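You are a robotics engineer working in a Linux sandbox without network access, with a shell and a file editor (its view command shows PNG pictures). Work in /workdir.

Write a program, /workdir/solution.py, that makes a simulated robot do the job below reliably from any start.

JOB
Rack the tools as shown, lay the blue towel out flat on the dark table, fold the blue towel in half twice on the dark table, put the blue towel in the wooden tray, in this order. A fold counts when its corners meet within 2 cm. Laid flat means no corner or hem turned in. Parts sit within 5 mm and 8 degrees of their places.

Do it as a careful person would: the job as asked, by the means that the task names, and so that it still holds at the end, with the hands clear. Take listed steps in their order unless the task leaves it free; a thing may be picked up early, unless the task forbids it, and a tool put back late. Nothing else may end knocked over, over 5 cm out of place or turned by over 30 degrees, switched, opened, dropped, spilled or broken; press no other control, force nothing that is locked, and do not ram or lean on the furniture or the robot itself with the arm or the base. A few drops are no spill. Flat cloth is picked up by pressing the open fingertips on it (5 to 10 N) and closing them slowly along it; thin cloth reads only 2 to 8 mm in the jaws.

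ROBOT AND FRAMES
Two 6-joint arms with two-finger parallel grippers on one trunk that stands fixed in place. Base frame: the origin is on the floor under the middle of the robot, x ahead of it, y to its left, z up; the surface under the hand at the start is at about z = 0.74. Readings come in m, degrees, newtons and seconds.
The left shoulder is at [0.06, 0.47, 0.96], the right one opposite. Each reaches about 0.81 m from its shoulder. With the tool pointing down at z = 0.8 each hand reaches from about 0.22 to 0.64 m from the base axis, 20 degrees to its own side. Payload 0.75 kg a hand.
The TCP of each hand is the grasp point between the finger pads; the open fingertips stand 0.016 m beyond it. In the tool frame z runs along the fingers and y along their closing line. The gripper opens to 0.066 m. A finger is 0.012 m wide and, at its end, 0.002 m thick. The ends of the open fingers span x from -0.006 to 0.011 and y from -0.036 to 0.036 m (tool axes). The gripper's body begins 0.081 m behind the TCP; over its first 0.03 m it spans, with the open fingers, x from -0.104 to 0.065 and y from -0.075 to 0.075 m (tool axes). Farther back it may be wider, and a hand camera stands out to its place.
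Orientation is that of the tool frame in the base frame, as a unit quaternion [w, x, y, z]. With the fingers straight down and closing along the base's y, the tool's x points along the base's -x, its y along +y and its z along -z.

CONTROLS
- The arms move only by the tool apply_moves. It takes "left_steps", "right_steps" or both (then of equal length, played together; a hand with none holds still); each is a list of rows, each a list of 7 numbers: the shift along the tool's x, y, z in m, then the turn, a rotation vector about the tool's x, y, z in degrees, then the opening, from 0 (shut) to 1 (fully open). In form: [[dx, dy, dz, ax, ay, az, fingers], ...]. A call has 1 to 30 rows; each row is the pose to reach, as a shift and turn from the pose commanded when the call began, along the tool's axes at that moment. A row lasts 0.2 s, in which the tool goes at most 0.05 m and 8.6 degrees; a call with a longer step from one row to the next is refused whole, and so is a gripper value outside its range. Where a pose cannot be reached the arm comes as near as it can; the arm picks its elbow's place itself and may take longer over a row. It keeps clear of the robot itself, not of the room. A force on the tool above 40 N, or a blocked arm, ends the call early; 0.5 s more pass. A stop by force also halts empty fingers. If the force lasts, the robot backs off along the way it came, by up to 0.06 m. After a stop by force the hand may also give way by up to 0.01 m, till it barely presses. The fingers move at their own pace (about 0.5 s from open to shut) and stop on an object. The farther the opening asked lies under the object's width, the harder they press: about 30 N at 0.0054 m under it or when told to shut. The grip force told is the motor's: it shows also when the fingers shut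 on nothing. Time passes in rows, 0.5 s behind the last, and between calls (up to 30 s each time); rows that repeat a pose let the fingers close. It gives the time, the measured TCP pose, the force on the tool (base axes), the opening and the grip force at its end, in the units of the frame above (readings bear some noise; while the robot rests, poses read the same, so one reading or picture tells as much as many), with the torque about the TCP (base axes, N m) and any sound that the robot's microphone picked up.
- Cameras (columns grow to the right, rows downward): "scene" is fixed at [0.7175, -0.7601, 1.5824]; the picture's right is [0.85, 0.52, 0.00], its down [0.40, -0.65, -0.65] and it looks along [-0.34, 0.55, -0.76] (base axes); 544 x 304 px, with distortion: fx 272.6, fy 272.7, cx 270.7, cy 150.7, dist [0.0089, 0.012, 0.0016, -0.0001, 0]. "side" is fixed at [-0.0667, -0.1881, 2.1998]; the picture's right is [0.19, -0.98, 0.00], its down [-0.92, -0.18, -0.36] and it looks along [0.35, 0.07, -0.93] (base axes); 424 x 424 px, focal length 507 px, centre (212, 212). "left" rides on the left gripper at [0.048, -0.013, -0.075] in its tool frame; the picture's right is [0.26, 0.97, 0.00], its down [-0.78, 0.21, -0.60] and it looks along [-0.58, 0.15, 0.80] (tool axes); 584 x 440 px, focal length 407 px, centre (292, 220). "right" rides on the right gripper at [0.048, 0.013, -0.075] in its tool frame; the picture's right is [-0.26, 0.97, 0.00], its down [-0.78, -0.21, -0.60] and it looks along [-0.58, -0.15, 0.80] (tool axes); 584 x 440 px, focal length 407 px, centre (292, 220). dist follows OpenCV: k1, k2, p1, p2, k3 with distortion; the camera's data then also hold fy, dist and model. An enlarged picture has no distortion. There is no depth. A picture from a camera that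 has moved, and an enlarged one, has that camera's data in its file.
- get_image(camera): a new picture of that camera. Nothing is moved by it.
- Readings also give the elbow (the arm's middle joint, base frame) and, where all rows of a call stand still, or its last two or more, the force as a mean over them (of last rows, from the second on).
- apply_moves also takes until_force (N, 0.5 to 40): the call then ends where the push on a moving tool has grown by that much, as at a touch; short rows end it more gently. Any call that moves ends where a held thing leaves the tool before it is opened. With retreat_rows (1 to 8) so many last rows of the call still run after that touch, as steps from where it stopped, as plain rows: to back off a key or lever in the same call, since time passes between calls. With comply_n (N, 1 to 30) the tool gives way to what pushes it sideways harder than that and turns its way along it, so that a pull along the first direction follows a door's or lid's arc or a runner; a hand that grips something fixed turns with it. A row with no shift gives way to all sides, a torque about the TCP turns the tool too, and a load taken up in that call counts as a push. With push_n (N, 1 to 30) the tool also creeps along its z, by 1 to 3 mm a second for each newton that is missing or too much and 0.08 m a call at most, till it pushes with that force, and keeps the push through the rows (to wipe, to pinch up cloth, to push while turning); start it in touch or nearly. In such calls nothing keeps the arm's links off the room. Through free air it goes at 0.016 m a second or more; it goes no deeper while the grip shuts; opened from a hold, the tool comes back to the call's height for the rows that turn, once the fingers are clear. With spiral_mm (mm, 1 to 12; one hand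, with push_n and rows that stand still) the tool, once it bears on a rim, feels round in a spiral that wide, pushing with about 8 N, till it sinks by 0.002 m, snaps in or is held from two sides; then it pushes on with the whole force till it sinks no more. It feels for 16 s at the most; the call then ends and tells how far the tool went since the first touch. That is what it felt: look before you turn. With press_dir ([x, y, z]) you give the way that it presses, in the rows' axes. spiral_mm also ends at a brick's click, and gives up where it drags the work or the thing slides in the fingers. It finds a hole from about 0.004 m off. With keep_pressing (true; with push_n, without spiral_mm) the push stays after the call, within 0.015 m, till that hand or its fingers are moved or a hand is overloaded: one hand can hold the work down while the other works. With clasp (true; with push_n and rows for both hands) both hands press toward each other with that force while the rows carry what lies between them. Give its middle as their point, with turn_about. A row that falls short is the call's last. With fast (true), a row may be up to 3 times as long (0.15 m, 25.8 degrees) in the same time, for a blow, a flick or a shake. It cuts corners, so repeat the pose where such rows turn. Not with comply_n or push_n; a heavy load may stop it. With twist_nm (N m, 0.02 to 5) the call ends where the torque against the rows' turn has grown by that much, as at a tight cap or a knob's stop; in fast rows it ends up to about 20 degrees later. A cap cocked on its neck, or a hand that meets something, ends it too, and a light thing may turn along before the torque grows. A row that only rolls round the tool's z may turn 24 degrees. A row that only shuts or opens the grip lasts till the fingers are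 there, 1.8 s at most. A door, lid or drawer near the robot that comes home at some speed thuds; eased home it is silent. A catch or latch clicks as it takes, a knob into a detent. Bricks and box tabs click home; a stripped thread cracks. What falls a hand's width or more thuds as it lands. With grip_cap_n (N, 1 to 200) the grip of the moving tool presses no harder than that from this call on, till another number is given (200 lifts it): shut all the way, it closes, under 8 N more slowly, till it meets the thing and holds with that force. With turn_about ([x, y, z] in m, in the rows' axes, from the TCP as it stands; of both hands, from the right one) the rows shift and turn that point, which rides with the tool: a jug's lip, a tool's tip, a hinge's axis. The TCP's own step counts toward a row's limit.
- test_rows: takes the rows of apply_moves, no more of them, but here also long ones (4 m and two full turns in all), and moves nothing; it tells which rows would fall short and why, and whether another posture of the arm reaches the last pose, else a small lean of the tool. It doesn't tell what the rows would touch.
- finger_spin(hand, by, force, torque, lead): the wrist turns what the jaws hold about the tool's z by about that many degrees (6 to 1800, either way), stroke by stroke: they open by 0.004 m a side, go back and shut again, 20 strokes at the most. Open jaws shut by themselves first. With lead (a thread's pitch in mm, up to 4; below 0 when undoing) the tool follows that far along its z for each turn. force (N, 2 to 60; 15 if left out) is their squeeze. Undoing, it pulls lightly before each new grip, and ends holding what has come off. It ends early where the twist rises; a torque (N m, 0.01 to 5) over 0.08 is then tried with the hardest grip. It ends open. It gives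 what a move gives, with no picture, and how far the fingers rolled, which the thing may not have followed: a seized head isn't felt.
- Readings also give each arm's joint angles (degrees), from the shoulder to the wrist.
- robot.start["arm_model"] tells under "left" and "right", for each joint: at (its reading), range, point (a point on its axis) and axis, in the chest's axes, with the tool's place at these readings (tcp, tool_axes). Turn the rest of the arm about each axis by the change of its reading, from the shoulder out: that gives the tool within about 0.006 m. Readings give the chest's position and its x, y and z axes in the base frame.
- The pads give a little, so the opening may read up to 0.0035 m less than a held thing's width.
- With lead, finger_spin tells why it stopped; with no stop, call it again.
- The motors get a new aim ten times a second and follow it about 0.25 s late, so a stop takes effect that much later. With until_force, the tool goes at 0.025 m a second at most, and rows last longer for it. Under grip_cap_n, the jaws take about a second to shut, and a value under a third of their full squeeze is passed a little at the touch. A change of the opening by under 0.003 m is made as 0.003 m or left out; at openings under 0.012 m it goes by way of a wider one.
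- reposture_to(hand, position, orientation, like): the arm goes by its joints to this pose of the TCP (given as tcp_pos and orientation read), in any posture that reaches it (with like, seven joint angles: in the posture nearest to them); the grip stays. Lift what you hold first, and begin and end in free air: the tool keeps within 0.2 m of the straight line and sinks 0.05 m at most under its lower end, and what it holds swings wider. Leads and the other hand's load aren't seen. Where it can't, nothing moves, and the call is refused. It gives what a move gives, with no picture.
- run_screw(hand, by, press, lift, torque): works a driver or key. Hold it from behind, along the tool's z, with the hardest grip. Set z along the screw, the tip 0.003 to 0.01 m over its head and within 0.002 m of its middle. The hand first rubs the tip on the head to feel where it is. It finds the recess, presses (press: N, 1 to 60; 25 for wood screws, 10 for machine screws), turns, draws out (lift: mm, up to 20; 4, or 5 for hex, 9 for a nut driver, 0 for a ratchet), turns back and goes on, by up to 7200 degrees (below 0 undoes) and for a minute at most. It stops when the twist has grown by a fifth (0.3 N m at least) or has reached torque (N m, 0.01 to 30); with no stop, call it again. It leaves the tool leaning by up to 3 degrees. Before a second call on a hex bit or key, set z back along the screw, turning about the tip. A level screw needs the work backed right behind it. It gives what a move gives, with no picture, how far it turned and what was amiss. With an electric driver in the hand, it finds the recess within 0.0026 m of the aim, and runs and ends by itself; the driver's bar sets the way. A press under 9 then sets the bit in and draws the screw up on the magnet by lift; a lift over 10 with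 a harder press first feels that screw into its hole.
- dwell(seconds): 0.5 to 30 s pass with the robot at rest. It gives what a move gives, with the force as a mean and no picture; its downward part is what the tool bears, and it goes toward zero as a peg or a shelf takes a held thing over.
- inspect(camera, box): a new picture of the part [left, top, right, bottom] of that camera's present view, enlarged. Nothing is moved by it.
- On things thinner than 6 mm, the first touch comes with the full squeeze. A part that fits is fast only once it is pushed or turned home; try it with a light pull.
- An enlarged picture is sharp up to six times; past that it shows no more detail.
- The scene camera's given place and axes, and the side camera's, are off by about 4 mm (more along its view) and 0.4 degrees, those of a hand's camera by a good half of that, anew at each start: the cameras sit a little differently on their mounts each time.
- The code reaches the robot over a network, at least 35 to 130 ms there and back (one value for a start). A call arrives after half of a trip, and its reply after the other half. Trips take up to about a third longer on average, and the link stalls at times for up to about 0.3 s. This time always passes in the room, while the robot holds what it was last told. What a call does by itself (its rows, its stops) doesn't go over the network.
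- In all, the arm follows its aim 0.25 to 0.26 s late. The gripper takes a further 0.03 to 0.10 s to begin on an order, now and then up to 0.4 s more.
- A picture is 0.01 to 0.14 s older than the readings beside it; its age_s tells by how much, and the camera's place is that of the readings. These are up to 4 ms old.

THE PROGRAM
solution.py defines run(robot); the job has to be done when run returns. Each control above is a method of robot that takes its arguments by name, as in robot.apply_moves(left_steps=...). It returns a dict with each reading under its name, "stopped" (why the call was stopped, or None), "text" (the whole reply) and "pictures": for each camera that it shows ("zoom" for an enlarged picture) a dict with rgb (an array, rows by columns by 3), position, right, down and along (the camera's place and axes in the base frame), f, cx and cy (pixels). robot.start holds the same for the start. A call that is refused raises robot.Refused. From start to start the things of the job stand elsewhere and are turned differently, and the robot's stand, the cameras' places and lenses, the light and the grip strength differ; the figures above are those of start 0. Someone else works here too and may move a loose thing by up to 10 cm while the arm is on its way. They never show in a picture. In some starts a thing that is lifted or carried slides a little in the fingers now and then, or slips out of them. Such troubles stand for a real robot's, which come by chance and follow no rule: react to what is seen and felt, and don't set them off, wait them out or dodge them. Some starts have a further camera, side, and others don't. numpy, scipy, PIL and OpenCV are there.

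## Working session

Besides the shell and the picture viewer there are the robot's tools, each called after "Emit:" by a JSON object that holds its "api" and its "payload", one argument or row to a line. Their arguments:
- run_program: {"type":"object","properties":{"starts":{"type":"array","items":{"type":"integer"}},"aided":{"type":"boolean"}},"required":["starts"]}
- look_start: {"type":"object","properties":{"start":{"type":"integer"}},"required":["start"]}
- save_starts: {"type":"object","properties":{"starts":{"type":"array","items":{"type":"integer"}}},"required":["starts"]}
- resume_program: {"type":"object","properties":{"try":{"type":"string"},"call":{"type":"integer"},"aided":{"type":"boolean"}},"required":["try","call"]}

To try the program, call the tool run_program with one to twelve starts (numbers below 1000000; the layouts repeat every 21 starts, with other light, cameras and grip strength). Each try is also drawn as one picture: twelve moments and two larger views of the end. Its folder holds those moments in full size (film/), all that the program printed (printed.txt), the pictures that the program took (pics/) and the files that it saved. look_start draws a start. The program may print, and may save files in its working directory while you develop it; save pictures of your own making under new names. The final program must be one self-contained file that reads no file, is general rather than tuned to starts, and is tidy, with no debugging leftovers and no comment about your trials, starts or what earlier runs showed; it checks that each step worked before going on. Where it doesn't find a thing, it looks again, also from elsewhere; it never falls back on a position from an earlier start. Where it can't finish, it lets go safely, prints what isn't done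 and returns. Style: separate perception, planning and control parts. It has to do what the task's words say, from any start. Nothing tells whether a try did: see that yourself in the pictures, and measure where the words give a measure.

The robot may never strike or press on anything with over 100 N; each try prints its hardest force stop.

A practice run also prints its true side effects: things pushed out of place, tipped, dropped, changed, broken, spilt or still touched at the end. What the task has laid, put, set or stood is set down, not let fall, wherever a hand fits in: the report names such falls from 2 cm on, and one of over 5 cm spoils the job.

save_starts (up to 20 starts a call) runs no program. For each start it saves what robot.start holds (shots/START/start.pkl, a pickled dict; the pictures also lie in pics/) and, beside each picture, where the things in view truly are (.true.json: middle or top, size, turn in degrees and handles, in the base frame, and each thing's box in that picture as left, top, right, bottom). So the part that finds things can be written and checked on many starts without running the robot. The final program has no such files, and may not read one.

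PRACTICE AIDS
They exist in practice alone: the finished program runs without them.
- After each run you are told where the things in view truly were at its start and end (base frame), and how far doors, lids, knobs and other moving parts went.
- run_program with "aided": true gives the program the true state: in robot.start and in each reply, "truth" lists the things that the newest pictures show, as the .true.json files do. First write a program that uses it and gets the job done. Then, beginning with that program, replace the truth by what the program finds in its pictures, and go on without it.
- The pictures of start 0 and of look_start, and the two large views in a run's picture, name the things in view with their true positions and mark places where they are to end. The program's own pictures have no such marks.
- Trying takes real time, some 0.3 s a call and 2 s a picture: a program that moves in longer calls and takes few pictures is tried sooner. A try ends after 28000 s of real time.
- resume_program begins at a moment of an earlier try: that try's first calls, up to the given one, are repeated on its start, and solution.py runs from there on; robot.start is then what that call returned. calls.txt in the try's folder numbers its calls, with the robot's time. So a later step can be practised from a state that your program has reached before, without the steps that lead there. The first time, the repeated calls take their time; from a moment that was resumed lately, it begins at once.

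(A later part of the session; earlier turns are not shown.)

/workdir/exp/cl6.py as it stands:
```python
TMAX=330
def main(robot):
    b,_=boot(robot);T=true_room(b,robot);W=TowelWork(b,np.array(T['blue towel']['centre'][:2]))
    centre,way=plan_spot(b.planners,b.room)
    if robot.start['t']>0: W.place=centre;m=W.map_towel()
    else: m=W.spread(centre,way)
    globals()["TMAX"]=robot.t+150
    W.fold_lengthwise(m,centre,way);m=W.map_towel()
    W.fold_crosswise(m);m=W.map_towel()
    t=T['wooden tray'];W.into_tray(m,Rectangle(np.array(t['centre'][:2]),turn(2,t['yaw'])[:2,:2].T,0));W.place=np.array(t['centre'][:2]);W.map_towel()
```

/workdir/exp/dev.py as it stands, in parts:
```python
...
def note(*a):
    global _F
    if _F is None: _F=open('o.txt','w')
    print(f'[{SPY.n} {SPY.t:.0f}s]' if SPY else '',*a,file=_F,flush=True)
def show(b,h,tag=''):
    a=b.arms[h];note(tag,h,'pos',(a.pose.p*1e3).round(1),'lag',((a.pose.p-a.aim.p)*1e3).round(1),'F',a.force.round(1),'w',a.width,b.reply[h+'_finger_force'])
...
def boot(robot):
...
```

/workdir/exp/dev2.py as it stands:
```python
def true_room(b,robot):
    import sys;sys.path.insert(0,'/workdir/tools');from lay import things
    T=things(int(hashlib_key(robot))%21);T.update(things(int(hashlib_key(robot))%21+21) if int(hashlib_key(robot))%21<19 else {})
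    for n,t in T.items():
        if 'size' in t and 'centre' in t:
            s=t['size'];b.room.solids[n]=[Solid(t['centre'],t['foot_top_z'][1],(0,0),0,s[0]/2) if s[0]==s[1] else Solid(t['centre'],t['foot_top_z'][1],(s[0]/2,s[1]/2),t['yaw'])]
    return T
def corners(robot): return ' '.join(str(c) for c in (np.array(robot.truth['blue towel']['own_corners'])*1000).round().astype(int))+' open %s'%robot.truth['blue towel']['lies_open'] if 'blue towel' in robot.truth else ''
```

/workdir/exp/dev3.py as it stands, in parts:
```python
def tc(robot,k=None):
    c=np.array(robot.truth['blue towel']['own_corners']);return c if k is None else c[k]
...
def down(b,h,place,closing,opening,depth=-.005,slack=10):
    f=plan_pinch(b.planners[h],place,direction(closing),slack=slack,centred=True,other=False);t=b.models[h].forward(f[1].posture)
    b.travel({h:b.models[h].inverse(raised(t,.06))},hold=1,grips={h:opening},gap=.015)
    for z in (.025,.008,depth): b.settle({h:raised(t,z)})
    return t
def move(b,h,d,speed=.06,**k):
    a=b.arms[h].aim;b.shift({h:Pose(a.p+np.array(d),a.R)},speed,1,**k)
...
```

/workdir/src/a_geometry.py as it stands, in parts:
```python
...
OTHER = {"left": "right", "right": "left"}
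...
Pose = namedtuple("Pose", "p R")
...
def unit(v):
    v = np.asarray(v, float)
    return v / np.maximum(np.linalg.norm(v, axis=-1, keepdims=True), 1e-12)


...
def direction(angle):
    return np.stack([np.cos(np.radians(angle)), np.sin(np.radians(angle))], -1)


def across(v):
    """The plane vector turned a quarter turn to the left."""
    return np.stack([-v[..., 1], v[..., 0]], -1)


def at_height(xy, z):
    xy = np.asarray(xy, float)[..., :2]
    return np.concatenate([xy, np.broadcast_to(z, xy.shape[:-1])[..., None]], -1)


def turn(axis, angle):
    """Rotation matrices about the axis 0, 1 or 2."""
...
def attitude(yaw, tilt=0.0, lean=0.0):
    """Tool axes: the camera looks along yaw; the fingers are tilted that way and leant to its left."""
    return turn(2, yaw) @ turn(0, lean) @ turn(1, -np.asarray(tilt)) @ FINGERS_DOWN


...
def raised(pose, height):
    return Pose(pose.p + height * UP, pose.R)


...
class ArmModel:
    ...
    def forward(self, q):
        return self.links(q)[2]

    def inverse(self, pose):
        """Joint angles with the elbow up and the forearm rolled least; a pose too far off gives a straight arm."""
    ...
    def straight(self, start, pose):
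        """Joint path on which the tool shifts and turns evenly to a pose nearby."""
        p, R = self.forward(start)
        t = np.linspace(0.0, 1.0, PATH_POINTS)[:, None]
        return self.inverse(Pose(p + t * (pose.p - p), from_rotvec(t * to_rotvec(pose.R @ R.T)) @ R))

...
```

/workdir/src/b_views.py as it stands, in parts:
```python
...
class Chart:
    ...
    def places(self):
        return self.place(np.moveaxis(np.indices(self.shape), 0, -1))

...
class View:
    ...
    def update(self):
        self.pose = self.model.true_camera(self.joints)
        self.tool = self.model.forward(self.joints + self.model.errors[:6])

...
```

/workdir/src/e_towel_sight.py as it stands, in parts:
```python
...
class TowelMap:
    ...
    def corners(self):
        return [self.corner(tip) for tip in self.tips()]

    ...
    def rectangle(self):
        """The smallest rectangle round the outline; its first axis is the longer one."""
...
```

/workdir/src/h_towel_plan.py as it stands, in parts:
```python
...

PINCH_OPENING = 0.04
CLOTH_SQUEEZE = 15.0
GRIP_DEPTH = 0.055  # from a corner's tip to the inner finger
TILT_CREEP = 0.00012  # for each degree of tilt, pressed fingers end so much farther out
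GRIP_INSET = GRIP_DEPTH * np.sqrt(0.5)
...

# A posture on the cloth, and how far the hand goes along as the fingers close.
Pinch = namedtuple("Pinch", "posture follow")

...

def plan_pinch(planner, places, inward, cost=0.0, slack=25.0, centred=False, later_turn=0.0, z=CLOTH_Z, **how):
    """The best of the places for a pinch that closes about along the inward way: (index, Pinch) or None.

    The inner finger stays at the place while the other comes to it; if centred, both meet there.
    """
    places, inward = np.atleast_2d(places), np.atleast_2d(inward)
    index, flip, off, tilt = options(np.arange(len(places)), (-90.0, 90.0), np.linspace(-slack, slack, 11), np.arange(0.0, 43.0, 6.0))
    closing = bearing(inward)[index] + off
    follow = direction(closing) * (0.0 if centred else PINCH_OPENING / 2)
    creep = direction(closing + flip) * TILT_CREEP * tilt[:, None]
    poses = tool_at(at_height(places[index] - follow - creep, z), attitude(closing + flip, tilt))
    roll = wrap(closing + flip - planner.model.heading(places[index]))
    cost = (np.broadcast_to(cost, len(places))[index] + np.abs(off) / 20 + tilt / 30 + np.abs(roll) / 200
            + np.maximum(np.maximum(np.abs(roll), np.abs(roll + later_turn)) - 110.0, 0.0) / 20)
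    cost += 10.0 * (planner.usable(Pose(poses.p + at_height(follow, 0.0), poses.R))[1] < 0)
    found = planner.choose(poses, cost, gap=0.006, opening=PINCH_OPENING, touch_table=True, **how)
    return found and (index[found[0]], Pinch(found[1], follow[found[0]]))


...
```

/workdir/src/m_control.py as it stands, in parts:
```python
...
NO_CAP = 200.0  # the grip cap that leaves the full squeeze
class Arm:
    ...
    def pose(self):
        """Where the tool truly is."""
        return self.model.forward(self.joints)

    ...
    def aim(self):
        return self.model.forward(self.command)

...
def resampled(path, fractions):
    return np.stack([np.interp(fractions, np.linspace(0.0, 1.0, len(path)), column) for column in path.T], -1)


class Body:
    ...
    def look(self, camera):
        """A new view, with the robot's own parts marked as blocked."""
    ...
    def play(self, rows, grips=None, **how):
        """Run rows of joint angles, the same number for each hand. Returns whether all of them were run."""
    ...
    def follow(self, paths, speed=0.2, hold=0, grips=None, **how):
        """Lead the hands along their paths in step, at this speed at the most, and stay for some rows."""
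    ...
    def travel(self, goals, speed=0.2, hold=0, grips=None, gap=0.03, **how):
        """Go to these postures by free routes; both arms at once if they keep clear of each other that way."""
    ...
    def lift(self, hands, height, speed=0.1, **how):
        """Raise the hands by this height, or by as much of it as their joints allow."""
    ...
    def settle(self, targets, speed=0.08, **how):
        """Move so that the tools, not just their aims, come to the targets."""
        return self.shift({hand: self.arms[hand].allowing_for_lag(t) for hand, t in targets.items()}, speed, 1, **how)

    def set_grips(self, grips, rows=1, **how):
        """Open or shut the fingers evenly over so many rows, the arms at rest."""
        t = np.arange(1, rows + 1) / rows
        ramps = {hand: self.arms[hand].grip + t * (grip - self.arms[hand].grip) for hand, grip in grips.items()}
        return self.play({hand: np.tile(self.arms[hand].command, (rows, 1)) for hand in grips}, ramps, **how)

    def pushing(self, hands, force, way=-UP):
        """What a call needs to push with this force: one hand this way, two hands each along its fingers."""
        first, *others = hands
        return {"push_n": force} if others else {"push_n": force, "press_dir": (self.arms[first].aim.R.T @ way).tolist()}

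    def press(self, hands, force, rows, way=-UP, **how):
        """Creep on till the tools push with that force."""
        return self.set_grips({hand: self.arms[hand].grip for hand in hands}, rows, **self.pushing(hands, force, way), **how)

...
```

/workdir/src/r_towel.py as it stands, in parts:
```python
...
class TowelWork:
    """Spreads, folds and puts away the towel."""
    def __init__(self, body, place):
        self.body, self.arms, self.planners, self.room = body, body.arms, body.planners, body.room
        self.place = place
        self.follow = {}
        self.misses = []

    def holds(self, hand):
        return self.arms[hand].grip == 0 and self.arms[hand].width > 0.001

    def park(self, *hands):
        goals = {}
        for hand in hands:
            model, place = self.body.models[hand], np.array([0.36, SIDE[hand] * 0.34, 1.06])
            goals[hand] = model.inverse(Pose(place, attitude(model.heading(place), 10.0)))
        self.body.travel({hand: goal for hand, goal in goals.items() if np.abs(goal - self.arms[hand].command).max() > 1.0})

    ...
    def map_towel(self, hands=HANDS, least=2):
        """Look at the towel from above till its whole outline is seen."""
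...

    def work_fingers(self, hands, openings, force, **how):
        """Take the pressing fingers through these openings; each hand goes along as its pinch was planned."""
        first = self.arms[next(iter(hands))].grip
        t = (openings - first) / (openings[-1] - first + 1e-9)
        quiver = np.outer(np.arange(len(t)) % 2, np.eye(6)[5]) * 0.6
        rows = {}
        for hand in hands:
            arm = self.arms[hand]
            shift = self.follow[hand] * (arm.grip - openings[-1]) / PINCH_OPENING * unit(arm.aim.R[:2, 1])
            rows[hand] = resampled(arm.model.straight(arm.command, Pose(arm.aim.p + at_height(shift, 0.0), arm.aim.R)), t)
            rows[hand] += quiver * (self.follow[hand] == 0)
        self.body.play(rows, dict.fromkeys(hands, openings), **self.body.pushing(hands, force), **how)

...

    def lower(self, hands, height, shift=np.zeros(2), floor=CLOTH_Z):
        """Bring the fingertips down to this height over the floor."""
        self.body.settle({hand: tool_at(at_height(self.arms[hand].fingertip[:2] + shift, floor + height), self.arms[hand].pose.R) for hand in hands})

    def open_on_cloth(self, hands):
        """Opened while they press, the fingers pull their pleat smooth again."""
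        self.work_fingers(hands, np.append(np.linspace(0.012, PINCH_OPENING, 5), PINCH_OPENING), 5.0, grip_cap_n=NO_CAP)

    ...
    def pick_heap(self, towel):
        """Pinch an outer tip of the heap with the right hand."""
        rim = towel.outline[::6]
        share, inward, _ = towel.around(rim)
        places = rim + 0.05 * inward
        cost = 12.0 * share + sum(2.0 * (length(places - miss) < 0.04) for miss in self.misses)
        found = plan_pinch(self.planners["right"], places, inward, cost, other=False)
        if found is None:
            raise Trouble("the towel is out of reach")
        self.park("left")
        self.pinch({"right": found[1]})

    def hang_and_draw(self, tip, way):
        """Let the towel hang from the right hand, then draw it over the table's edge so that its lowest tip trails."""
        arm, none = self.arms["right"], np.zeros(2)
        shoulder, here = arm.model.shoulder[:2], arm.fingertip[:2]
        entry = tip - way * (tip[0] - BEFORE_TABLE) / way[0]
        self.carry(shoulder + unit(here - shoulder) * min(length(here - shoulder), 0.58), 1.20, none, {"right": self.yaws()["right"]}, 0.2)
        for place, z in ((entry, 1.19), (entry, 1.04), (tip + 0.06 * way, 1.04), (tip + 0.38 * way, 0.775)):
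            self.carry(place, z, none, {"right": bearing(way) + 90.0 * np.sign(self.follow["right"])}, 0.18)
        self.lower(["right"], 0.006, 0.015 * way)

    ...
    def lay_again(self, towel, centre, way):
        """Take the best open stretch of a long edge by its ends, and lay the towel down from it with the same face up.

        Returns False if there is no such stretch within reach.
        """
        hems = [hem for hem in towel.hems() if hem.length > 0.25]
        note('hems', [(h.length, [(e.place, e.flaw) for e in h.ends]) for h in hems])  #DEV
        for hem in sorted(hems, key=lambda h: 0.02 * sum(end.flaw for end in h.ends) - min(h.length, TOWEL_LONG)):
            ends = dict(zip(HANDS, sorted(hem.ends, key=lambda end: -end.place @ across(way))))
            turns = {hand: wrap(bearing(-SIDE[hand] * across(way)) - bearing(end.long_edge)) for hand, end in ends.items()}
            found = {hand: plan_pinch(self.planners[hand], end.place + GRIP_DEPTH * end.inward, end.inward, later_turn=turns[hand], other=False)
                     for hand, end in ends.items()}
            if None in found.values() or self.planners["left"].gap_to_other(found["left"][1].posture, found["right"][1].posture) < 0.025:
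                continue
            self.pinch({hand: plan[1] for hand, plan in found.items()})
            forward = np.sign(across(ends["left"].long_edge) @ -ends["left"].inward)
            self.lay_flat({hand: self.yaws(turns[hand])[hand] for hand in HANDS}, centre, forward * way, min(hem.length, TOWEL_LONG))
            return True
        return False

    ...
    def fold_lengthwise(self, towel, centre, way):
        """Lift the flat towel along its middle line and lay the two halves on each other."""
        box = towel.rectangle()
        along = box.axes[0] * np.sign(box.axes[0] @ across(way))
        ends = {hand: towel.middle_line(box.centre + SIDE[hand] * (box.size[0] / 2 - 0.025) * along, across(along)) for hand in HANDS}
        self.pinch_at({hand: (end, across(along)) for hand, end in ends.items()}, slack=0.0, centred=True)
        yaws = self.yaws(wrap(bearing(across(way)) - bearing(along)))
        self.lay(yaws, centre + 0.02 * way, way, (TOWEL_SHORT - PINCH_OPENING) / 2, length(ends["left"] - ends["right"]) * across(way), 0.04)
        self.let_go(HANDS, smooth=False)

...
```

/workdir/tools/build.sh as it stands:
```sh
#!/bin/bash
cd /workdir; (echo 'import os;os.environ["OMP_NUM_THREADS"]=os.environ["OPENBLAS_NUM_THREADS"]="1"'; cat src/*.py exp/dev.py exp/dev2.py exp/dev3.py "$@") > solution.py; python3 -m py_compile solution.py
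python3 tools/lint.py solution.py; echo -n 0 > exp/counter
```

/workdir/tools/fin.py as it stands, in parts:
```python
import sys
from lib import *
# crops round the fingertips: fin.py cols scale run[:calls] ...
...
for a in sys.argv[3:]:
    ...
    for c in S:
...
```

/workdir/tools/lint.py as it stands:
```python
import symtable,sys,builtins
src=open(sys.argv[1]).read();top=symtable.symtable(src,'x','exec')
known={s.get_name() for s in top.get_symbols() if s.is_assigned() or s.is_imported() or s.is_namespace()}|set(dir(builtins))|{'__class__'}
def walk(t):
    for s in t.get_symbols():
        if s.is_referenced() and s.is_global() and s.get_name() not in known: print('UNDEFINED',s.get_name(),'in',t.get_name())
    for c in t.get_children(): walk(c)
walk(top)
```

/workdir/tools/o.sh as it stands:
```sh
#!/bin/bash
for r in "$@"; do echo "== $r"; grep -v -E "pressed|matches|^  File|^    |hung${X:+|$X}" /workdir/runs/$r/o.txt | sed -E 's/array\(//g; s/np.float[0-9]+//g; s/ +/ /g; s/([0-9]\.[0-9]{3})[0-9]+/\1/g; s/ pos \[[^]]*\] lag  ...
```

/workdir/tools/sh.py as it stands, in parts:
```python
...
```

```bash
cd /workdir; python3 - <<'E'
import re
p='src/h_towel_plan.py';s=open(p).read()
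s=s.replace('PINCH_OPENING = 0.04\n','PINCH_OPENING = 0.056\n').replace("GRIP_DEPTH = 0.055  # from a corner's tip to the inner finger","GRIP_DEPTH = 0.072  # from a corner's tip to the inner finger")
s=s.replace('''# A posture on the cloth, and how far the hand goes along as the fingers close.
Pinch = namedtuple("Pinch", "posture follow")''','''# A posture on the cloth, and the side (along the tool's y) of the inner finger.
Pinch = namedtuple("Pinch", "posture inner")''')
s=s.replace("slack=25.0, centred=False, later_turn=0.0","slack=25.0, anchored=False, later_turn=0.0")
s=s.replace("The inner finger stays at the place while the other comes to it; if centred, both meet there.","The fingers start either side of the place and meet there; if anchored, they meet where the inner one starts.")
s=s.replace("follow = direction(closing) * (0.0 if centred else PINCH_OPENING / 2)","follow = direction(closing) * anchored * PINCH_OPENING / 2")
s=s.replace("places[index] - follow - creep","places[index] - creep")
s=s.replace("Pinch(found[1], follow[found[0]]))","Pinch(found[1], -np.sign(flip[found[0]])))")
s=s.replace("TILT_CREEP = ","GRIP_MIDDLE = GRIP_DEPTH - PINCH_OPENING / 2\nTILT_CREEP = ")
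open(p,'w').write(s)
p='src/r_towel.py';s=open(p).read()
s=s.replace("self.follow = {}","self.inner = {}")
a=s.index("    def work_fingers");b=s.index("    def lower(")
s=s[:a]+'''    def work_fingers(self, hands, openings, force, anchored, **how):
        """Take the pressing fingers through these openings; if anchored, the hands go along so that the inner finger stays."""
        first = self.arms[next(iter(hands))].grip
        t = (openings - first) / (openings[-1] - first + 1e-9)
        quiver = np.outer(np.arange(len(t)) % 2, np.eye(6)[5]) * 0.6
        rows = {}
        for hand in hands:
            arm = self.arms[hand]
            shift = anchored * self.inner[hand] * (arm.grip - openings[-1]) / 2 * unit(arm.aim.R[:2, 1])
            rows[hand] = resampled(arm.model.straight(arm.command, Pose(arm.aim.p + at_height(shift, 0.0), arm.aim.R)), t) + quiver * (not anchored)
        self.body.play(rows, dict.fromkeys(hands, openings), **self.body.pushing(hands, force), **how)

    def close_on_cloth(self, targets, force, anchored):
        """From just above the targets: press the open fingertips on the cloth and close them slowly along it."""
        for height in (0.01, -0.001):
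            self.body.settle({hand: raised(t, height) for hand, t in targets.items()}, grips=dict.fromkeys(targets, PINCH_OPENING))
        self.body.press(targets, force, 4)
        for hand in targets: show(self.body, hand, 'pressed %s' % (self.arms[hand].pose.p - targets[hand].p))  #DEV
        self.work_fingers(targets, np.append(np.linspace(PINCH_OPENING, 0.0, 9)[1:], [0.0] * 3), force, anchored, grip_cap_n=CLOTH_SQUEEZE)
        for cap in (0.8 * CLOTH_SQUEEZE, CLOTH_SQUEEZE):
            weak = [hand for hand in targets if self.holds(hand) and self.arms[hand].squeeze < 0.5 * CLOTH_SQUEEZE]
            if weak:
                self.body.set_grips(dict.fromkeys(weak, 0.0), grip_cap_n=cap)
        note('pinched', *['%s %.1f/%.0f' % (h, self.arms[h].width * 1e3, self.arms[h].squeeze) for h in targets])  #DEV

    def pinch(self, pinches, thickness=0.001, anchored=False):
        """Pinch the cloth as planned; a hand that gets too little of it tries again, with more weight on one finger."""
        targets = {hand: self.body.models[hand].forward(pinch.posture) for hand, pinch in pinches.items()}
        self.inner.update({hand: pinch.inner for hand, pinch in pinches.items()})
        above = {hand: self.body.models[hand].inverse(raised(t, 0.06)) for hand, t in targets.items()}
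        self.body.travel(above, hold=1, grips=dict.fromkeys(pinches, PINCH_OPENING), gap=0.02)
        for hand in pinches: self.body.look(hand)  #DEV
        self.body.settle({hand: raised(t, 0.028) for hand, t in targets.items()})
        for force, lean in ((8.0, 0.0), (10.0, 2.0), (10.0, -2.0)):
            self.close_on_cloth({hand: Pose(t.p, t.R @ turn(0, lean)) for hand, t in targets.items()}, force, anchored)
            for hand in targets: self.body.look(hand)  #DEV
            targets = {hand: t for hand, t in targets.items() if self.arms[hand].width <= thickness}
            if not targets:
                return
            self.open_on_cloth(targets, anchored)
            self.body.lift(targets, 0.04)
        self.misses += [t.p[:2] for t in targets.values()]
        raise Slip

    def pinch_at(self, places, thickness=0.001, anchored=False, **how):
        """Pinch with each hand at its (place, inward way)."""
        found = {hand: plan_pinch(self.planners[hand], *place, anchored=anchored, other=None if self.holds(OTHER[hand]) else False, **how)
                 for hand, place in places.items()}
        if None in found.values():
            note('no pinch plan')  #DEV
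            raise Slip
        self.pinch({hand: plan[1] for hand, plan in found.items()}, thickness, anchored)

    def pinch_corners(self, corners, **how):
        self.pinch_at({hand: (c.place + GRIP_MIDDLE * c.inward, c.inward) for hand, c in corners.items()}, **how)

'''+s[b:]
s=s.replace("def open_on_cloth(self, hands):","def open_on_cloth(self, hands, anchored=True):")
s=s.replace("np.append(np.linspace(0.012, PINCH_OPENING, 5), PINCH_OPENING), 5.0, grip_cap_n=NO_CAP)","np.append(np.linspace(0.012, PINCH_OPENING, 7), PINCH_OPENING), 5.0, anchored, grip_cap_n=NO_CAP)")
s=s.replace('self.follow["right"]','self.inner["right"]')
s=s.replace("places = rim + 0.05 * inward","places = rim + 0.04 * inward")
s=s.replace("end.place + GRIP_DEPTH * end.inward, end.inward, later_turn=turns[hand], other=False)","end.place + GRIP_MIDDLE * end.inward, end.inward, anchored=True, later_turn=turns[hand], other=False)")
s=s.replace("self.pinch({hand: plan[1] for hand, plan in found.items()})\n","self.pinch({hand: plan[1] for hand, plan in found.items()}, anchored=True)\n")
s=s.replace(", centred=True","")
open(p,'w').write(s)
p='exp/dev3.py';s=open(p).read();s=s.replace('centred=True,','');open(p,'w').write(s)
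E
python3 - <<'E'
import sys;sys.path.insert(0,'/workdir/tools')
from lib import *
# sign check of inner
for flip in (-90,90):
    R=attitude(30+flip);print(flip,direction(30)@R[:2,1])
E
tools/build.sh exp/cl6.py; python3 /tmp/a.py 5 2>&1 | tail -5
```

```text
-90 1.0
90 -1.0
open 188.2
True 0.35849382233308025
218.10000000000002 0.0016019904314697804
302.3
wall 2 cpu 2
```

Emit:
{"api": "resume_program", "payload": {
  "try": "016_start35",
  "call": 75,
  "aided": true
}}

```text
start 35: the program ran to its end; ended at 294 s after 103 calls; force stops 0; side effects: none; picture: runs/021_start35/film.png
truly, at the start (base frame, m): tool stand middle [0.61, 0.401, 0.766], turned 94.0 degrees; small shaker middle [0.394, 0.551, 0.789], turned 128.0 degrees; copper jigger middle [0.361, 0.415, 0.776], turned -30.0 degrees; walnut muddler middle [0.629, 0.554, 0.816], turned -174.0 degrees; short bar spoon middle [0.285, 0.377, 0.757], turned -90.0 degrees; strainer top middle [0.457, 0.412, 0.764], turned -64.0 degrees; shaker cap middle [0.456, 0.268, 0.751], turned 134.0 degrees; blue towel middle [0.626, -0.236, 0.76], its own corners [[0.63, -0.317, 0.744], [0.729, -0.297, 0.741], [0.647, -0.232, 0.798], [0.505, -0.258, 0.741]], 23% lying open; dark table top [0.63, 0.1, 0.74], turned -90.0 degrees; wooden tray top [0.372, -0.237, 0.746], turned -88.0 degrees; wooden tray middle [0.372, -0.237, 0.755], turned -88.0 degrees; spoon rest middle [0.285, 0.382, 0.748], turned -90.0 degrees
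truly, at the end (base frame, m): tool stand middle [0.61, 0.401, 0.766], turned 94.0 degrees; small shaker middle [0.394, 0.551, 0.789], turned 128.0 degrees; copper jigger middle [0.361, 0.415, 0.776], turned -30.0 degrees; walnut muddler middle [0.629, 0.554, 0.816], turned -174.0 degrees; short bar spoon middle [0.285, 0.377, 0.757], turned -90.0 degrees; strainer top middle [0.457, 0.412, 0.764], turned -64.0 degrees; shaker cap middle [0.455, 0.276, 0.751], turned 129.0 degrees; blue towel middle [0.37, -0.22, 0.759], its own corners [[0.284, -0.166, 0.747], [0.42, -0.1, 0.786], [0.362, -0.119, 0.774], [0.307, -0.178, 0.758]], 26% lying open; dark table top [0.63, 0.1, 0.74], turned -90.0 degrees; wooden tray top [0.372, -0.237, 0.746], turned -88.0 degrees; wooden tray middle [0.372, -0.237, 0.755], turned -88.0 degrees; spoon rest middle [0.285, 0.382, 0.748], turned -90.0 degrees
wall 396 cpu 3
```

Emit:
{"api": "resume_program", "payload": {
  "try": "019_start14",
  "call": 87,
  "aided": true
}}

```text
start 14: the program ran to its end; ended at 327 s after 104 calls; force stops 0; side effects: bar towel is still touched; picture: runs/022_start14/film.png
truly, at the start (base frame, m): tool stand middle [0.61, 0.401, 0.766], turned 94.0 degrees; small shaker middle [0.394, 0.551, 0.789], turned 128.0 degrees; copper jigger middle [0.36, 0.415, 0.776], turned -30.0 degrees; walnut muddler middle [0.629, 0.554, 0.816], turned -174.0 degrees; short bar spoon middle [0.285, 0.378, 0.757], turned -90.0 degrees; strainer top middle [0.457, 0.412, 0.764], turned -64.0 degrees; shaker cap middle [0.456, 0.268, 0.751], turned 134.0 degrees; blue towel middle [0.626, -0.235, 0.76], its own corners [[0.631, -0.317, 0.744], [0.729, -0.297, 0.741], [0.647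, -0.231, 0.798], [0.505, -0.257, 0.741]], 23% lying open; dark table top [0.63, 0.1, 0.74], turned -90.0 degrees; wooden tray top [0.372, -0.237, 0.746], turned -88.0 degrees; wooden tray middle [0.372, -0.237, 0.755], turned -88.0 degrees; spoon rest middle [0.285, 0.382, 0.748], turned -90.0 degrees
truly, at the end (base frame, m): tool stand middle [0.61, 0.401, 0.766], turned 94.0 degrees; small shaker middle [0.394, 0.551, 0.789], turned 128.0 degrees; copper jigger middle [0.36, 0.415, 0.776], turned -30.0 degrees; walnut muddler middle [0.629, 0.554, 0.816], turned -174.0 degrees; short bar spoon middle [0.285, 0.378, 0.757], turned -90.0 degrees; strainer top middle [0.457, 0.412, 0.764], turned -64.0 degrees; shaker cap middle [0.456, 0.268, 0.751], turned 134.0 degrees; blue towel middle [0.38, -0.19, 0.762], its own corners [[0.288, -0.15, 0.749], [0.434, -0.1, 0.807], [0.367, -0.079, 0.762], [0.283, -0.121, 0.761]], 31% lying open; dark table top [0.63, 0.1, 0.74], turned -90.0 degrees; wooden tray top [0.372, -0.237, 0.746], turned -88.0 degrees; wooden tray middle [0.372, -0.237, 0.755], turned -88.0 degrees; spoon rest middle [0.285, 0.382, 0.748], turned -90.0 degrees
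wall 392 cpu 5
```

```bash
cd /workdir; W=230 tools/o.sh 021_start35 022_start14; cd tools; python3 sh.py 5 0.6 021_start35:1-
```

```text
== 021_start35
[9 144s] MAP area 1.028 misfit .019 [.373 .279] [.3 .3 .3 1.2 6.0] [340 260 746] [582 254] [571 -119] [298 -99] open .97
~ L 12.3/14 R 2.5/20 [28 170s] laid [397 267] [416 268 755] [373 -97] [362 -100 745] open .46 [[509. 235.] [452. -87.]]
[40 196s] MAP area .508 misfit .020 [.372 .142 ] [.7 .4 .7 1.1] [396 267] [416 269 753] [373 -96] [361 -100 745] open .48
~ L 2.2/20 ~ L 2.2/15 ~ L 12.0/13 [72 245s] laid [384 180] [453 176] [472 111] [391 154] open .26 [[415. 3.]]
[79 256s] MAP area .278 misfit .049 [.202 .184] [2.4 1.2 .4 1.2 1.4] [384 180] [453 177] [472 111] [391 155] open .27
~ R 3.4/20 [97 285s] laid [282 -166 747] [419 -96 784] [360 -120 776] [308 -180 757] open .25 [[371. -281.]]
[103 294s] time cap
== 022_start14
[14 176s] MAP area 1.024 misfit .027 [.378 .280] [1.5 .8 .8 .5 5.1] [384 287] [625 247] [575 -124] [308 -76] open .96
~ L 2.3/22 R 2.6/26 [34 206s] laid [408 278] [424 265 766] [341 -75] [334 -88] open .48 [[507. 239.] [449. -86.]]
[49 239s] MAP area .545 misfit .024 [.379 .154] [.8 .5 1.5 .4] [407 278] [423 263 766] [341 -75] [334 -88] open .51
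~ L 2.9/25 ~ L 3.8/16 [73 275s] laid [380 195 745] [441 192] [417 143] [424 136] open .26 [[412. 14.]]
[80 287s] MAP area .311 misfit .025 [.213 .159] [.4 .6 .8 .9 4.4] [381 198 746] [441 193] [418 144] [425 138] open .29
~ R 2.0/26 ~ R 6.1/16 [104 327s] time cap
```

View /workdir/view/a.png

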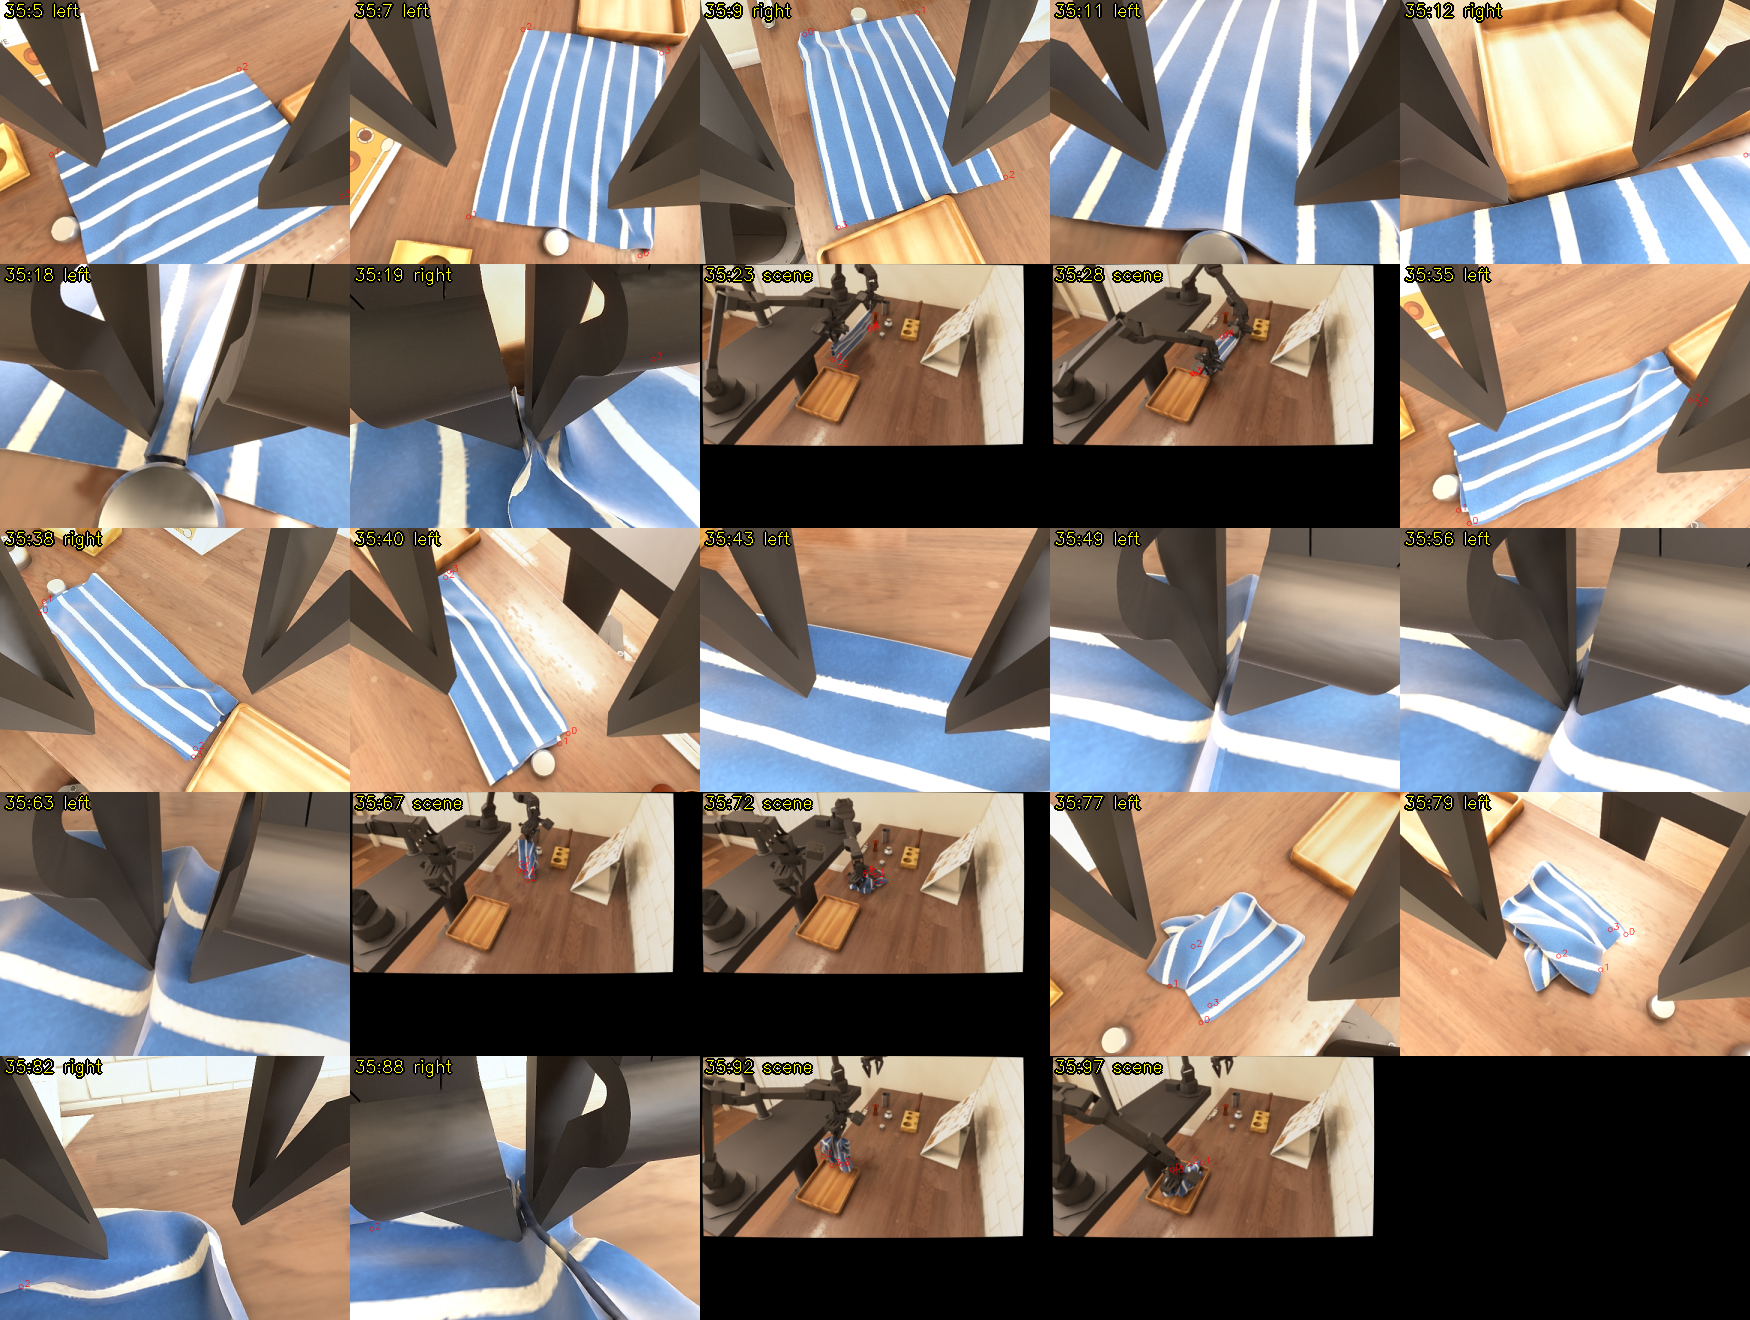

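```bash
cd /workdir; cat >> exp/dev3.py <<'E'
def remove(b,T,name,to,h='left'):
    t=T[name];c=np.array(t['centre']);b.room.solids.pop(name)
    f=plan_pinch(b.planners[h],c[:2],direction(0.),slack=90.,z=c[2]-.005,other=False);p=b.models[h].forward(f[1].posture)
    b.travel({h:b.models[h].inverse(raised(p,.09))},hold=1,grips={h:.066},gap=.015);b.settle({h:p});b.set_grips({h:0.});b.lift([h],.15)
    q=Pose(at_height(to,p.p[2]+.01),p.R);b.travel({h:b.models[h].inverse(raised(q,.12))},gap=.01);b.settle({h:q});b.set_grips({h:.066});b.lift([h],.15)
E
cat > exp/e1.py <<'E'
TMAX=9999
def main(robot):
    b,_=boot(robot);T=true_room(b,robot);W=TowelWork(b,np.array([.43,.1]));globals()['TMAX']=robot.t+230
    remove(b,T,'shaker cap',np.array([.5,.52]))
    h='left';a=b.arms[h];m=W.map_towel();W.park('right')
    box=m.rectangle();way=-box.axes[0]*np.sign(box.axes[0][1])
    V=[dict(),dict(anch=0),dict(d=.025),dict(d=.025,anch=0),dict(lean=3.),dict(d=.048),dict(d=.025,F=5.),dict(d=.018)]
    for o in V:
        d=o.get('d',.036);op=d+.012;F=o.get('F',8.)
        c=tc(robot);side=across(way);mid=box.centre@side*side+way*min(c[0,:2]@way,c[1,:2]@way)
        f=plan_pinch(b.planners[h],mid+(d-op/2)*way,way,slack=0.,other=False);t=b.models[h].forward(f[1].posture);s=f[1].inner;W.inner[h]=s
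        t=Pose(t.p,t.R@turn(0,s*o.get('lean',0)))
        b.travel({h:b.models[h].inverse(raised(t,.035))},hold=1,grips={h:op},gap=.005)
        for z in (.01,-.001): b.settle({h:raised(t,z)})
        b.press([h],F,4);l0=s*np.degrees(np.arcsin(a.pose.R[2,1]));b.look(h)
        W.work_fingers([h],np.append(np.linspace(op,0,8)[1:],[0.]*3),F,o.get('anch',1),grip_cap_n=15)
        r='%.1f/%.0f'%(a.width*1e3,a.squeeze);b.look(h)
        p0=a.pose;b.settle({h:Pose(p0.p+at_height(.02*way,.08),p0.R)});b.look(h)
        note('T',o,r,'lean %.1f'%l0,'w %.1f'%(a.width*1e3),corners(robot))
        b.settle({h:raised(p0,.01)});W.lower([h],-.001);b.press([h],5.,3)
        W.work_fingers([h],np.append(np.linspace(.012,op,5),op),5.,1,grip_cap_n=NO_CAP);b.lift([h],.06);b.look(h)
E
tools/build.sh exp/e1.py
```

```text
(no output)
```

Emit:
{"api": "resume_program", "payload": {
  "try": "022_start14",
  "call": 49,
  "aided": true
}}

```text
start 14: the program ran to its end; ended at 280 s after 148 calls; force stops 0; side effects: none; picture: runs/023_start14/film.png
truly, at the start (base frame, m): tool stand middle [0.61, 0.401, 0.766], turned 94.0 degrees; small shaker middle [0.394, 0.551, 0.789], turned 128.0 degrees; copper jigger middle [0.36, 0.415, 0.776], turned -30.0 degrees; walnut muddler middle [0.629, 0.554, 0.816], turned -174.0 degrees; short bar spoon middle [0.285, 0.378, 0.757], turned -90.0 degrees; strainer top middle [0.457, 0.412, 0.764], turned -64.0 degrees; shaker cap middle [0.456, 0.268, 0.751], turned 134.0 degrees; blue towel middle [0.626, -0.235, 0.76], its own corners [[0.631, -0.317, 0.744], [0.729, -0.297, 0.741], [0.647, -0.231, 0.798], [0.505, -0.257, 0.741]], 23% lying open; dark table top [0.63, 0.1, 0.74], turned -90.0 degrees; wooden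 tray top [0.372, -0.237, 0.746], turned -88.0 degrees; wooden tray middle [0.372, -0.237, 0.755], turned -88.0 degrees; spoon rest middle [0.285, 0.382, 0.748], turned -90.0 degrees
truly, at the end (base frame, m): tool stand middle [0.61, 0.401, 0.766], turned 94.0 degrees; small shaker middle [0.394, 0.551, 0.789], turned 128.0 degrees; copper jigger middle [0.36, 0.415, 0.776], turned -30.0 degrees; walnut muddler middle [0.629, 0.554, 0.816], turned -174.0 degrees; short bar spoon middle [0.285, 0.378, 0.757], turned -90.0 degrees; strainer top middle [0.457, 0.412, 0.764], turned -64.0 degrees; shaker cap middle [0.508, 0.527, 0.751], turned 130.0 degrees; blue towel middle [0.525, 0.144, 0.748], its own corners [[0.597, 0.315, 0.772], [0.423, 0.286, 0.741], [0.544, -0.02, 0.748], [0.41, 0.043, 0.741]], 49% lying open; dark table top [0.63, 0.1, 0.74], turned -90.0 degrees; wooden tray top [0.372, -0.237, 0.746], turned -88.0 degrees; spoon rest middle [0.285, 0.382, 0.748], turned -90.0 degrees; leaflet middle [0.851, 0.315, 0.873], turned -100.0 degrees; wooden tray middle [0.372, -0.237, 0.755], turned -88.0 degrees
wall 394 cpu 2
```

```bash
cd /workdir; W=230 tools/o.sh 023_start14; cd tools; python3 fin.py 8 0.55 023_start14:20-
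```

```text
== 023_start14
[20 127s] MAP area .587 misfit .088 [.413 .201] [1.6 .3 .4 1.5] [582 237] [408 183] [547 -62 753] [399 -42] open .52
[30 142s] T {} .0/8 lean .2 w .0 [582 237] [408 183] [547 -62 753] [399 -42] open .52
[46 161s] T {'anch': 0} .0/20 lean .3 w .0 [583 289] [413 241] [555 -38 746] [405 5] open .53
[62 179s] T {'d': .025} 2.0/17 lean .2 w 1.7 [573 298 771] [426 284 759] [548 -18 748] [412 39] open .46
[78 198s] T {'d': .025 'anch': 0} 1.7/15 lean .1 w 1.7 [607 313 775] [459 296] [545 -21 746] [412 44] open .47
[94 216s] T {'lean': 3.0} .0/21 lean -2.9 w .0 [598 316 771] [421 292] [545 -21 747] [411 45] open .51
[110 235s] T {'d': .048} 2.0/21 lean .3 w 1.7 [584 307 778] [425 290 748] [545 -20 747] [411 44] open .46
[126 253s] T {'d': .025 'F': 5.0} .0/5 lean -.1 w .0 [597 315 772] [421 286] [544 -20 748] [410 43] open .5
[142 272s] T {'d': .018} .0/6 lean -.0 w .0 [596 314 772] [423 286] [544 -20 748] [410 43] open .49
```

View /workdir/view/a.png

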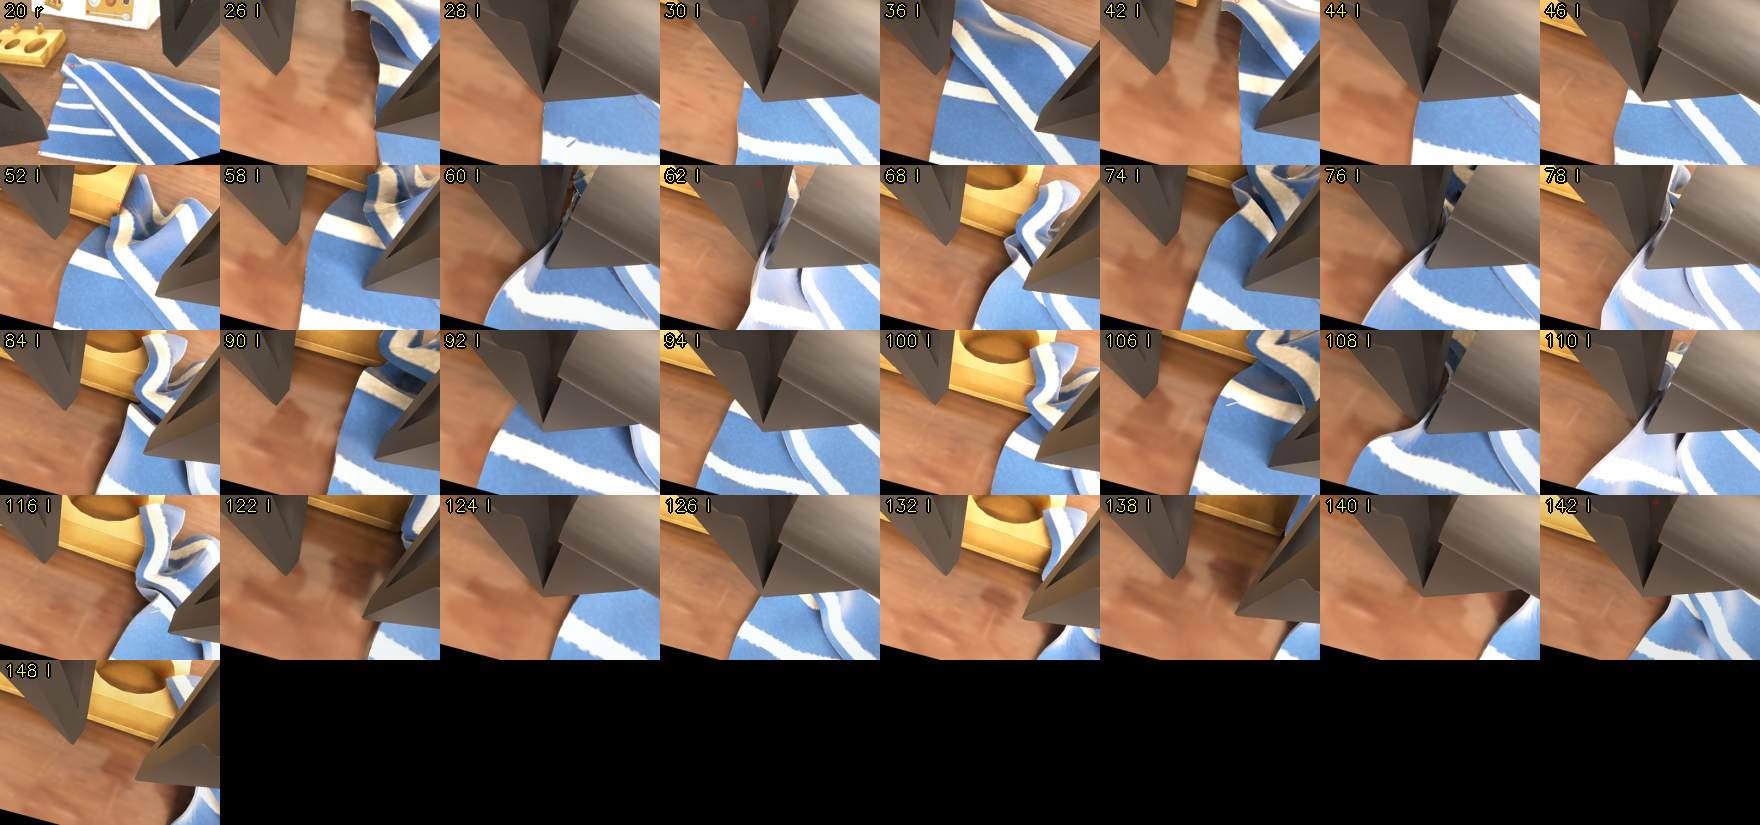

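```bash
cd /workdir; sed -n '85,88p;134,138p' runs/022_start14/calls.txt | cut -c1-100; sed -n '113,117p' runs/021_start35/calls.txt | cut -c1-100
```

```text
85 145.8 s get_image
86 149.0 s apply_moves
87 149.1 s get_image
88 150.9 s reposture_to
134 235.8 s apply_moves
135 239.2 s apply_moves
136 239.3 s get_image
137 243.2 s apply_moves
138 243.3 s get_image
113 191.7 s get_image
114 196.4 s apply_moves
115 196.5 s get_image
116 199.2 s apply_moves
117 204.0 s apply_moves
```

Emit:
{"api": "resume_program", "payload": {
  "try": "022_start14",
  "call": 136,
  "aided": true
}}

```text
start 14: the program ran to its end; ended at 270 s after 17 calls; force stops 0; side effects: none; picture: runs/024_start14/film.png
truly, at the start (base frame, m): tool stand middle [0.61, 0.401, 0.766], turned 94.0 degrees; small shaker middle [0.394, 0.551, 0.789], turned 128.0 degrees; copper jigger middle [0.36, 0.415, 0.776], turned -30.0 degrees; walnut muddler middle [0.629, 0.554, 0.816], turned -174.0 degrees; short bar spoon middle [0.285, 0.378, 0.757], turned -90.0 degrees; strainer top middle [0.457, 0.412, 0.764], turned -64.0 degrees; shaker cap middle [0.456, 0.268, 0.751], turned 134.0 degrees; blue towel middle [0.626, -0.235, 0.76], its own corners [[0.631, -0.317, 0.744], [0.729, -0.297, 0.741], [0.647, -0.231, 0.798], [0.505, -0.257, 0.741]], 23% lying open; dark table top [0.63, 0.1, 0.74], turned -90.0 degrees; wooden tray top [0.372, -0.237, 0.746], turned -88.0 degrees; wooden tray middle [0.372, -0.237, 0.755], turned -88.0 degrees; spoon rest middle [0.285, 0.382, 0.748], turned -90.0 degrees
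truly, at the end (base frame, m): tool stand middle [0.61, 0.401, 0.766], turned 94.0 degrees; small shaker middle [0.394, 0.551, 0.789], turned 128.0 degrees; copper jigger middle [0.36, 0.415, 0.776], turned -30.0 degrees; walnut muddler middle [0.629, 0.554, 0.816], turned -174.0 degrees; short bar spoon middle [0.285, 0.378, 0.757], turned -90.0 degrees; strainer top middle [0.457, 0.412, 0.764], turned -64.0 degrees; shaker cap middle [0.499, 0.526, 0.752], turned 132.0 degrees; blue towel middle [0.46, 0.346, 0.758], its own corners [[0.486, 0.52, 0.741], [0.462, 0.378, 0.756], [0.411, 0.164, 0.743], [0.377, 0.211, 0.741]], 40% lying open; dark table top [0.63, 0.1, 0.74], turned -90.0 degrees; wooden tray top [0.372, -0.237, 0.746], turned -88.0 degrees; wooden tray middle [0.372, -0.237, 0.755], turned -88.0 degrees; spoon rest middle [0.285, 0.382, 0.748], turned -90.0 degrees
.forward(f[1].posture);s=f[1].inner;W.inner[h]=s
                                                                                                ~^^^
TypeError: 'NoneType' object is not subscriptable

wall 70 cpu 1
```

```bash
cd /workdir; cat >> exp/dev3.py <<'E'
def shove(b,T,name,d,h='left'):
    t=T[name];c=np.array(t['centre']);b.room.solids.pop(name)
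    f=plan_pinch(b.planners[h],c[:2],direction(0.),slack=90.,z=t['foot_top_z'][1],other=False);p=b.models[h].forward(f[1].posture)
    b.travel({h:b.models[h].inverse(raised(p,.05))},hold=1,grips={h:.02},gap=.015);b.settle({h:raised(p,.01)});b.settle({h:raised(p,-.006)});move(b,h,d);b.lift([h],.1)
E
sed -i "s/remove(b,T,'shaker cap',np.array(\[.5,.52\]))/shove(b,T,'shaker cap',[.08,.06,0])/" exp/e1.py; tools/build.sh exp/e1.py
```

```text
(no output)
```

Emit:
{"api": "resume_program", "payload": {
  "try": "022_start14",
  "call": 136,
  "aided": true
}}

```text
start 14: the program ran to its end; ended at 300 s after 44 calls; force stops 0; side effects: none; picture: runs/025_start14/film.png
truly, at the start (base frame, m): tool stand middle [0.61, 0.401, 0.766], turned 94.0 degrees; small shaker middle [0.394, 0.551, 0.789], turned 128.0 degrees; copper jigger middle [0.36, 0.415, 0.776], turned -30.0 degrees; walnut muddler middle [0.629, 0.554, 0.816], turned -174.0 degrees; short bar spoon middle [0.285, 0.378, 0.757], turned -90.0 degrees; strainer top middle [0.457, 0.412, 0.764], turned -64.0 degrees; shaker cap middle [0.456, 0.268, 0.751], turned 134.0 degrees; blue towel middle [0.626, -0.235, 0.76], its own corners [[0.631, -0.317, 0.744], [0.729, -0.297, 0.741], [0.647, -0.231, 0.798], [0.505, -0.257, 0.741]], 23% lying open; dark table top [0.63, 0.1, 0.74], turned -90.0 degrees; wooden tray top [0.372, -0.237, 0.746], turned -88.0 degrees; wooden tray middle [0.372, -0.237, 0.755], turned -88.0 degrees; spoon rest middle [0.285, 0.382, 0.748], turned -90.0 degrees
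truly, at the end (base frame, m): tool stand middle [0.61, 0.401, 0.766], turned 94.0 degrees; small shaker middle [0.394, 0.551, 0.789], turned 128.0 degrees; copper jigger middle [0.36, 0.415, 0.776], turned -30.0 degrees; walnut muddler middle [0.629, 0.554, 0.816], turned -174.0 degrees; short bar spoon middle [0.285, 0.378, 0.757], turned -90.0 degrees; strainer top middle [0.457, 0.412, 0.764], turned -64.0 degrees; shaker cap middle [0.535, 0.333, 0.751], turned 125.0 degrees; blue towel middle [0.448, 0.157, 0.743], its own corners [[0.428, 0.349, 0.748], [0.444, 0.356, 0.741], [0.352, -0.007, 0.741], [0.345, -0.015, 0.741]], 51% lying open; dark table top [0.63, 0.1, 0.74], turned -90.0 degrees; wooden tray top [0.372, -0.237, 0.746], turned -88.0 degrees; spoon rest middle [0.285, 0.382, 0.748], turned -90.0 degrees; wooden tray middle [0.372, -0.237, 0.755], turned -88.0 degrees; leaflet middle [0.851, 0.315, 0.873], turned -100.0 degrees
.forward(f[1].posture);s=f[1].inner;W.inner[h]=s
                                                                                                ~^^^
TypeError: 'NoneType' object is not subscriptable

wall 140 cpu 1
```

```bash
cd /workdir; W=230 tools/o.sh 025_start14; cd tools; python3 fin.py 8 0.55 025_start14:20-
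```

```text
== 025_start14
[12 259s] MAP area .571 misfit .017 [.383 .157 ] [.3 1.7 .3 .3] [391 278] [430 284] [341 -75] [334 -88] open .53
[22 273s] T {} 2.0/14 lean .1 w 1.7 [385 265 799] [427 282] [341 -74] [333 -86] open .51
[38 292s] T {'anch': 0} 1.7/16 lean .3 w 1.7 [412 307 764] [429 310] [348 -48] [341 -57] open .5
[44 300s] Traceback most recent call last:
TypeError: 'NoneType' object is not subscriptable
```

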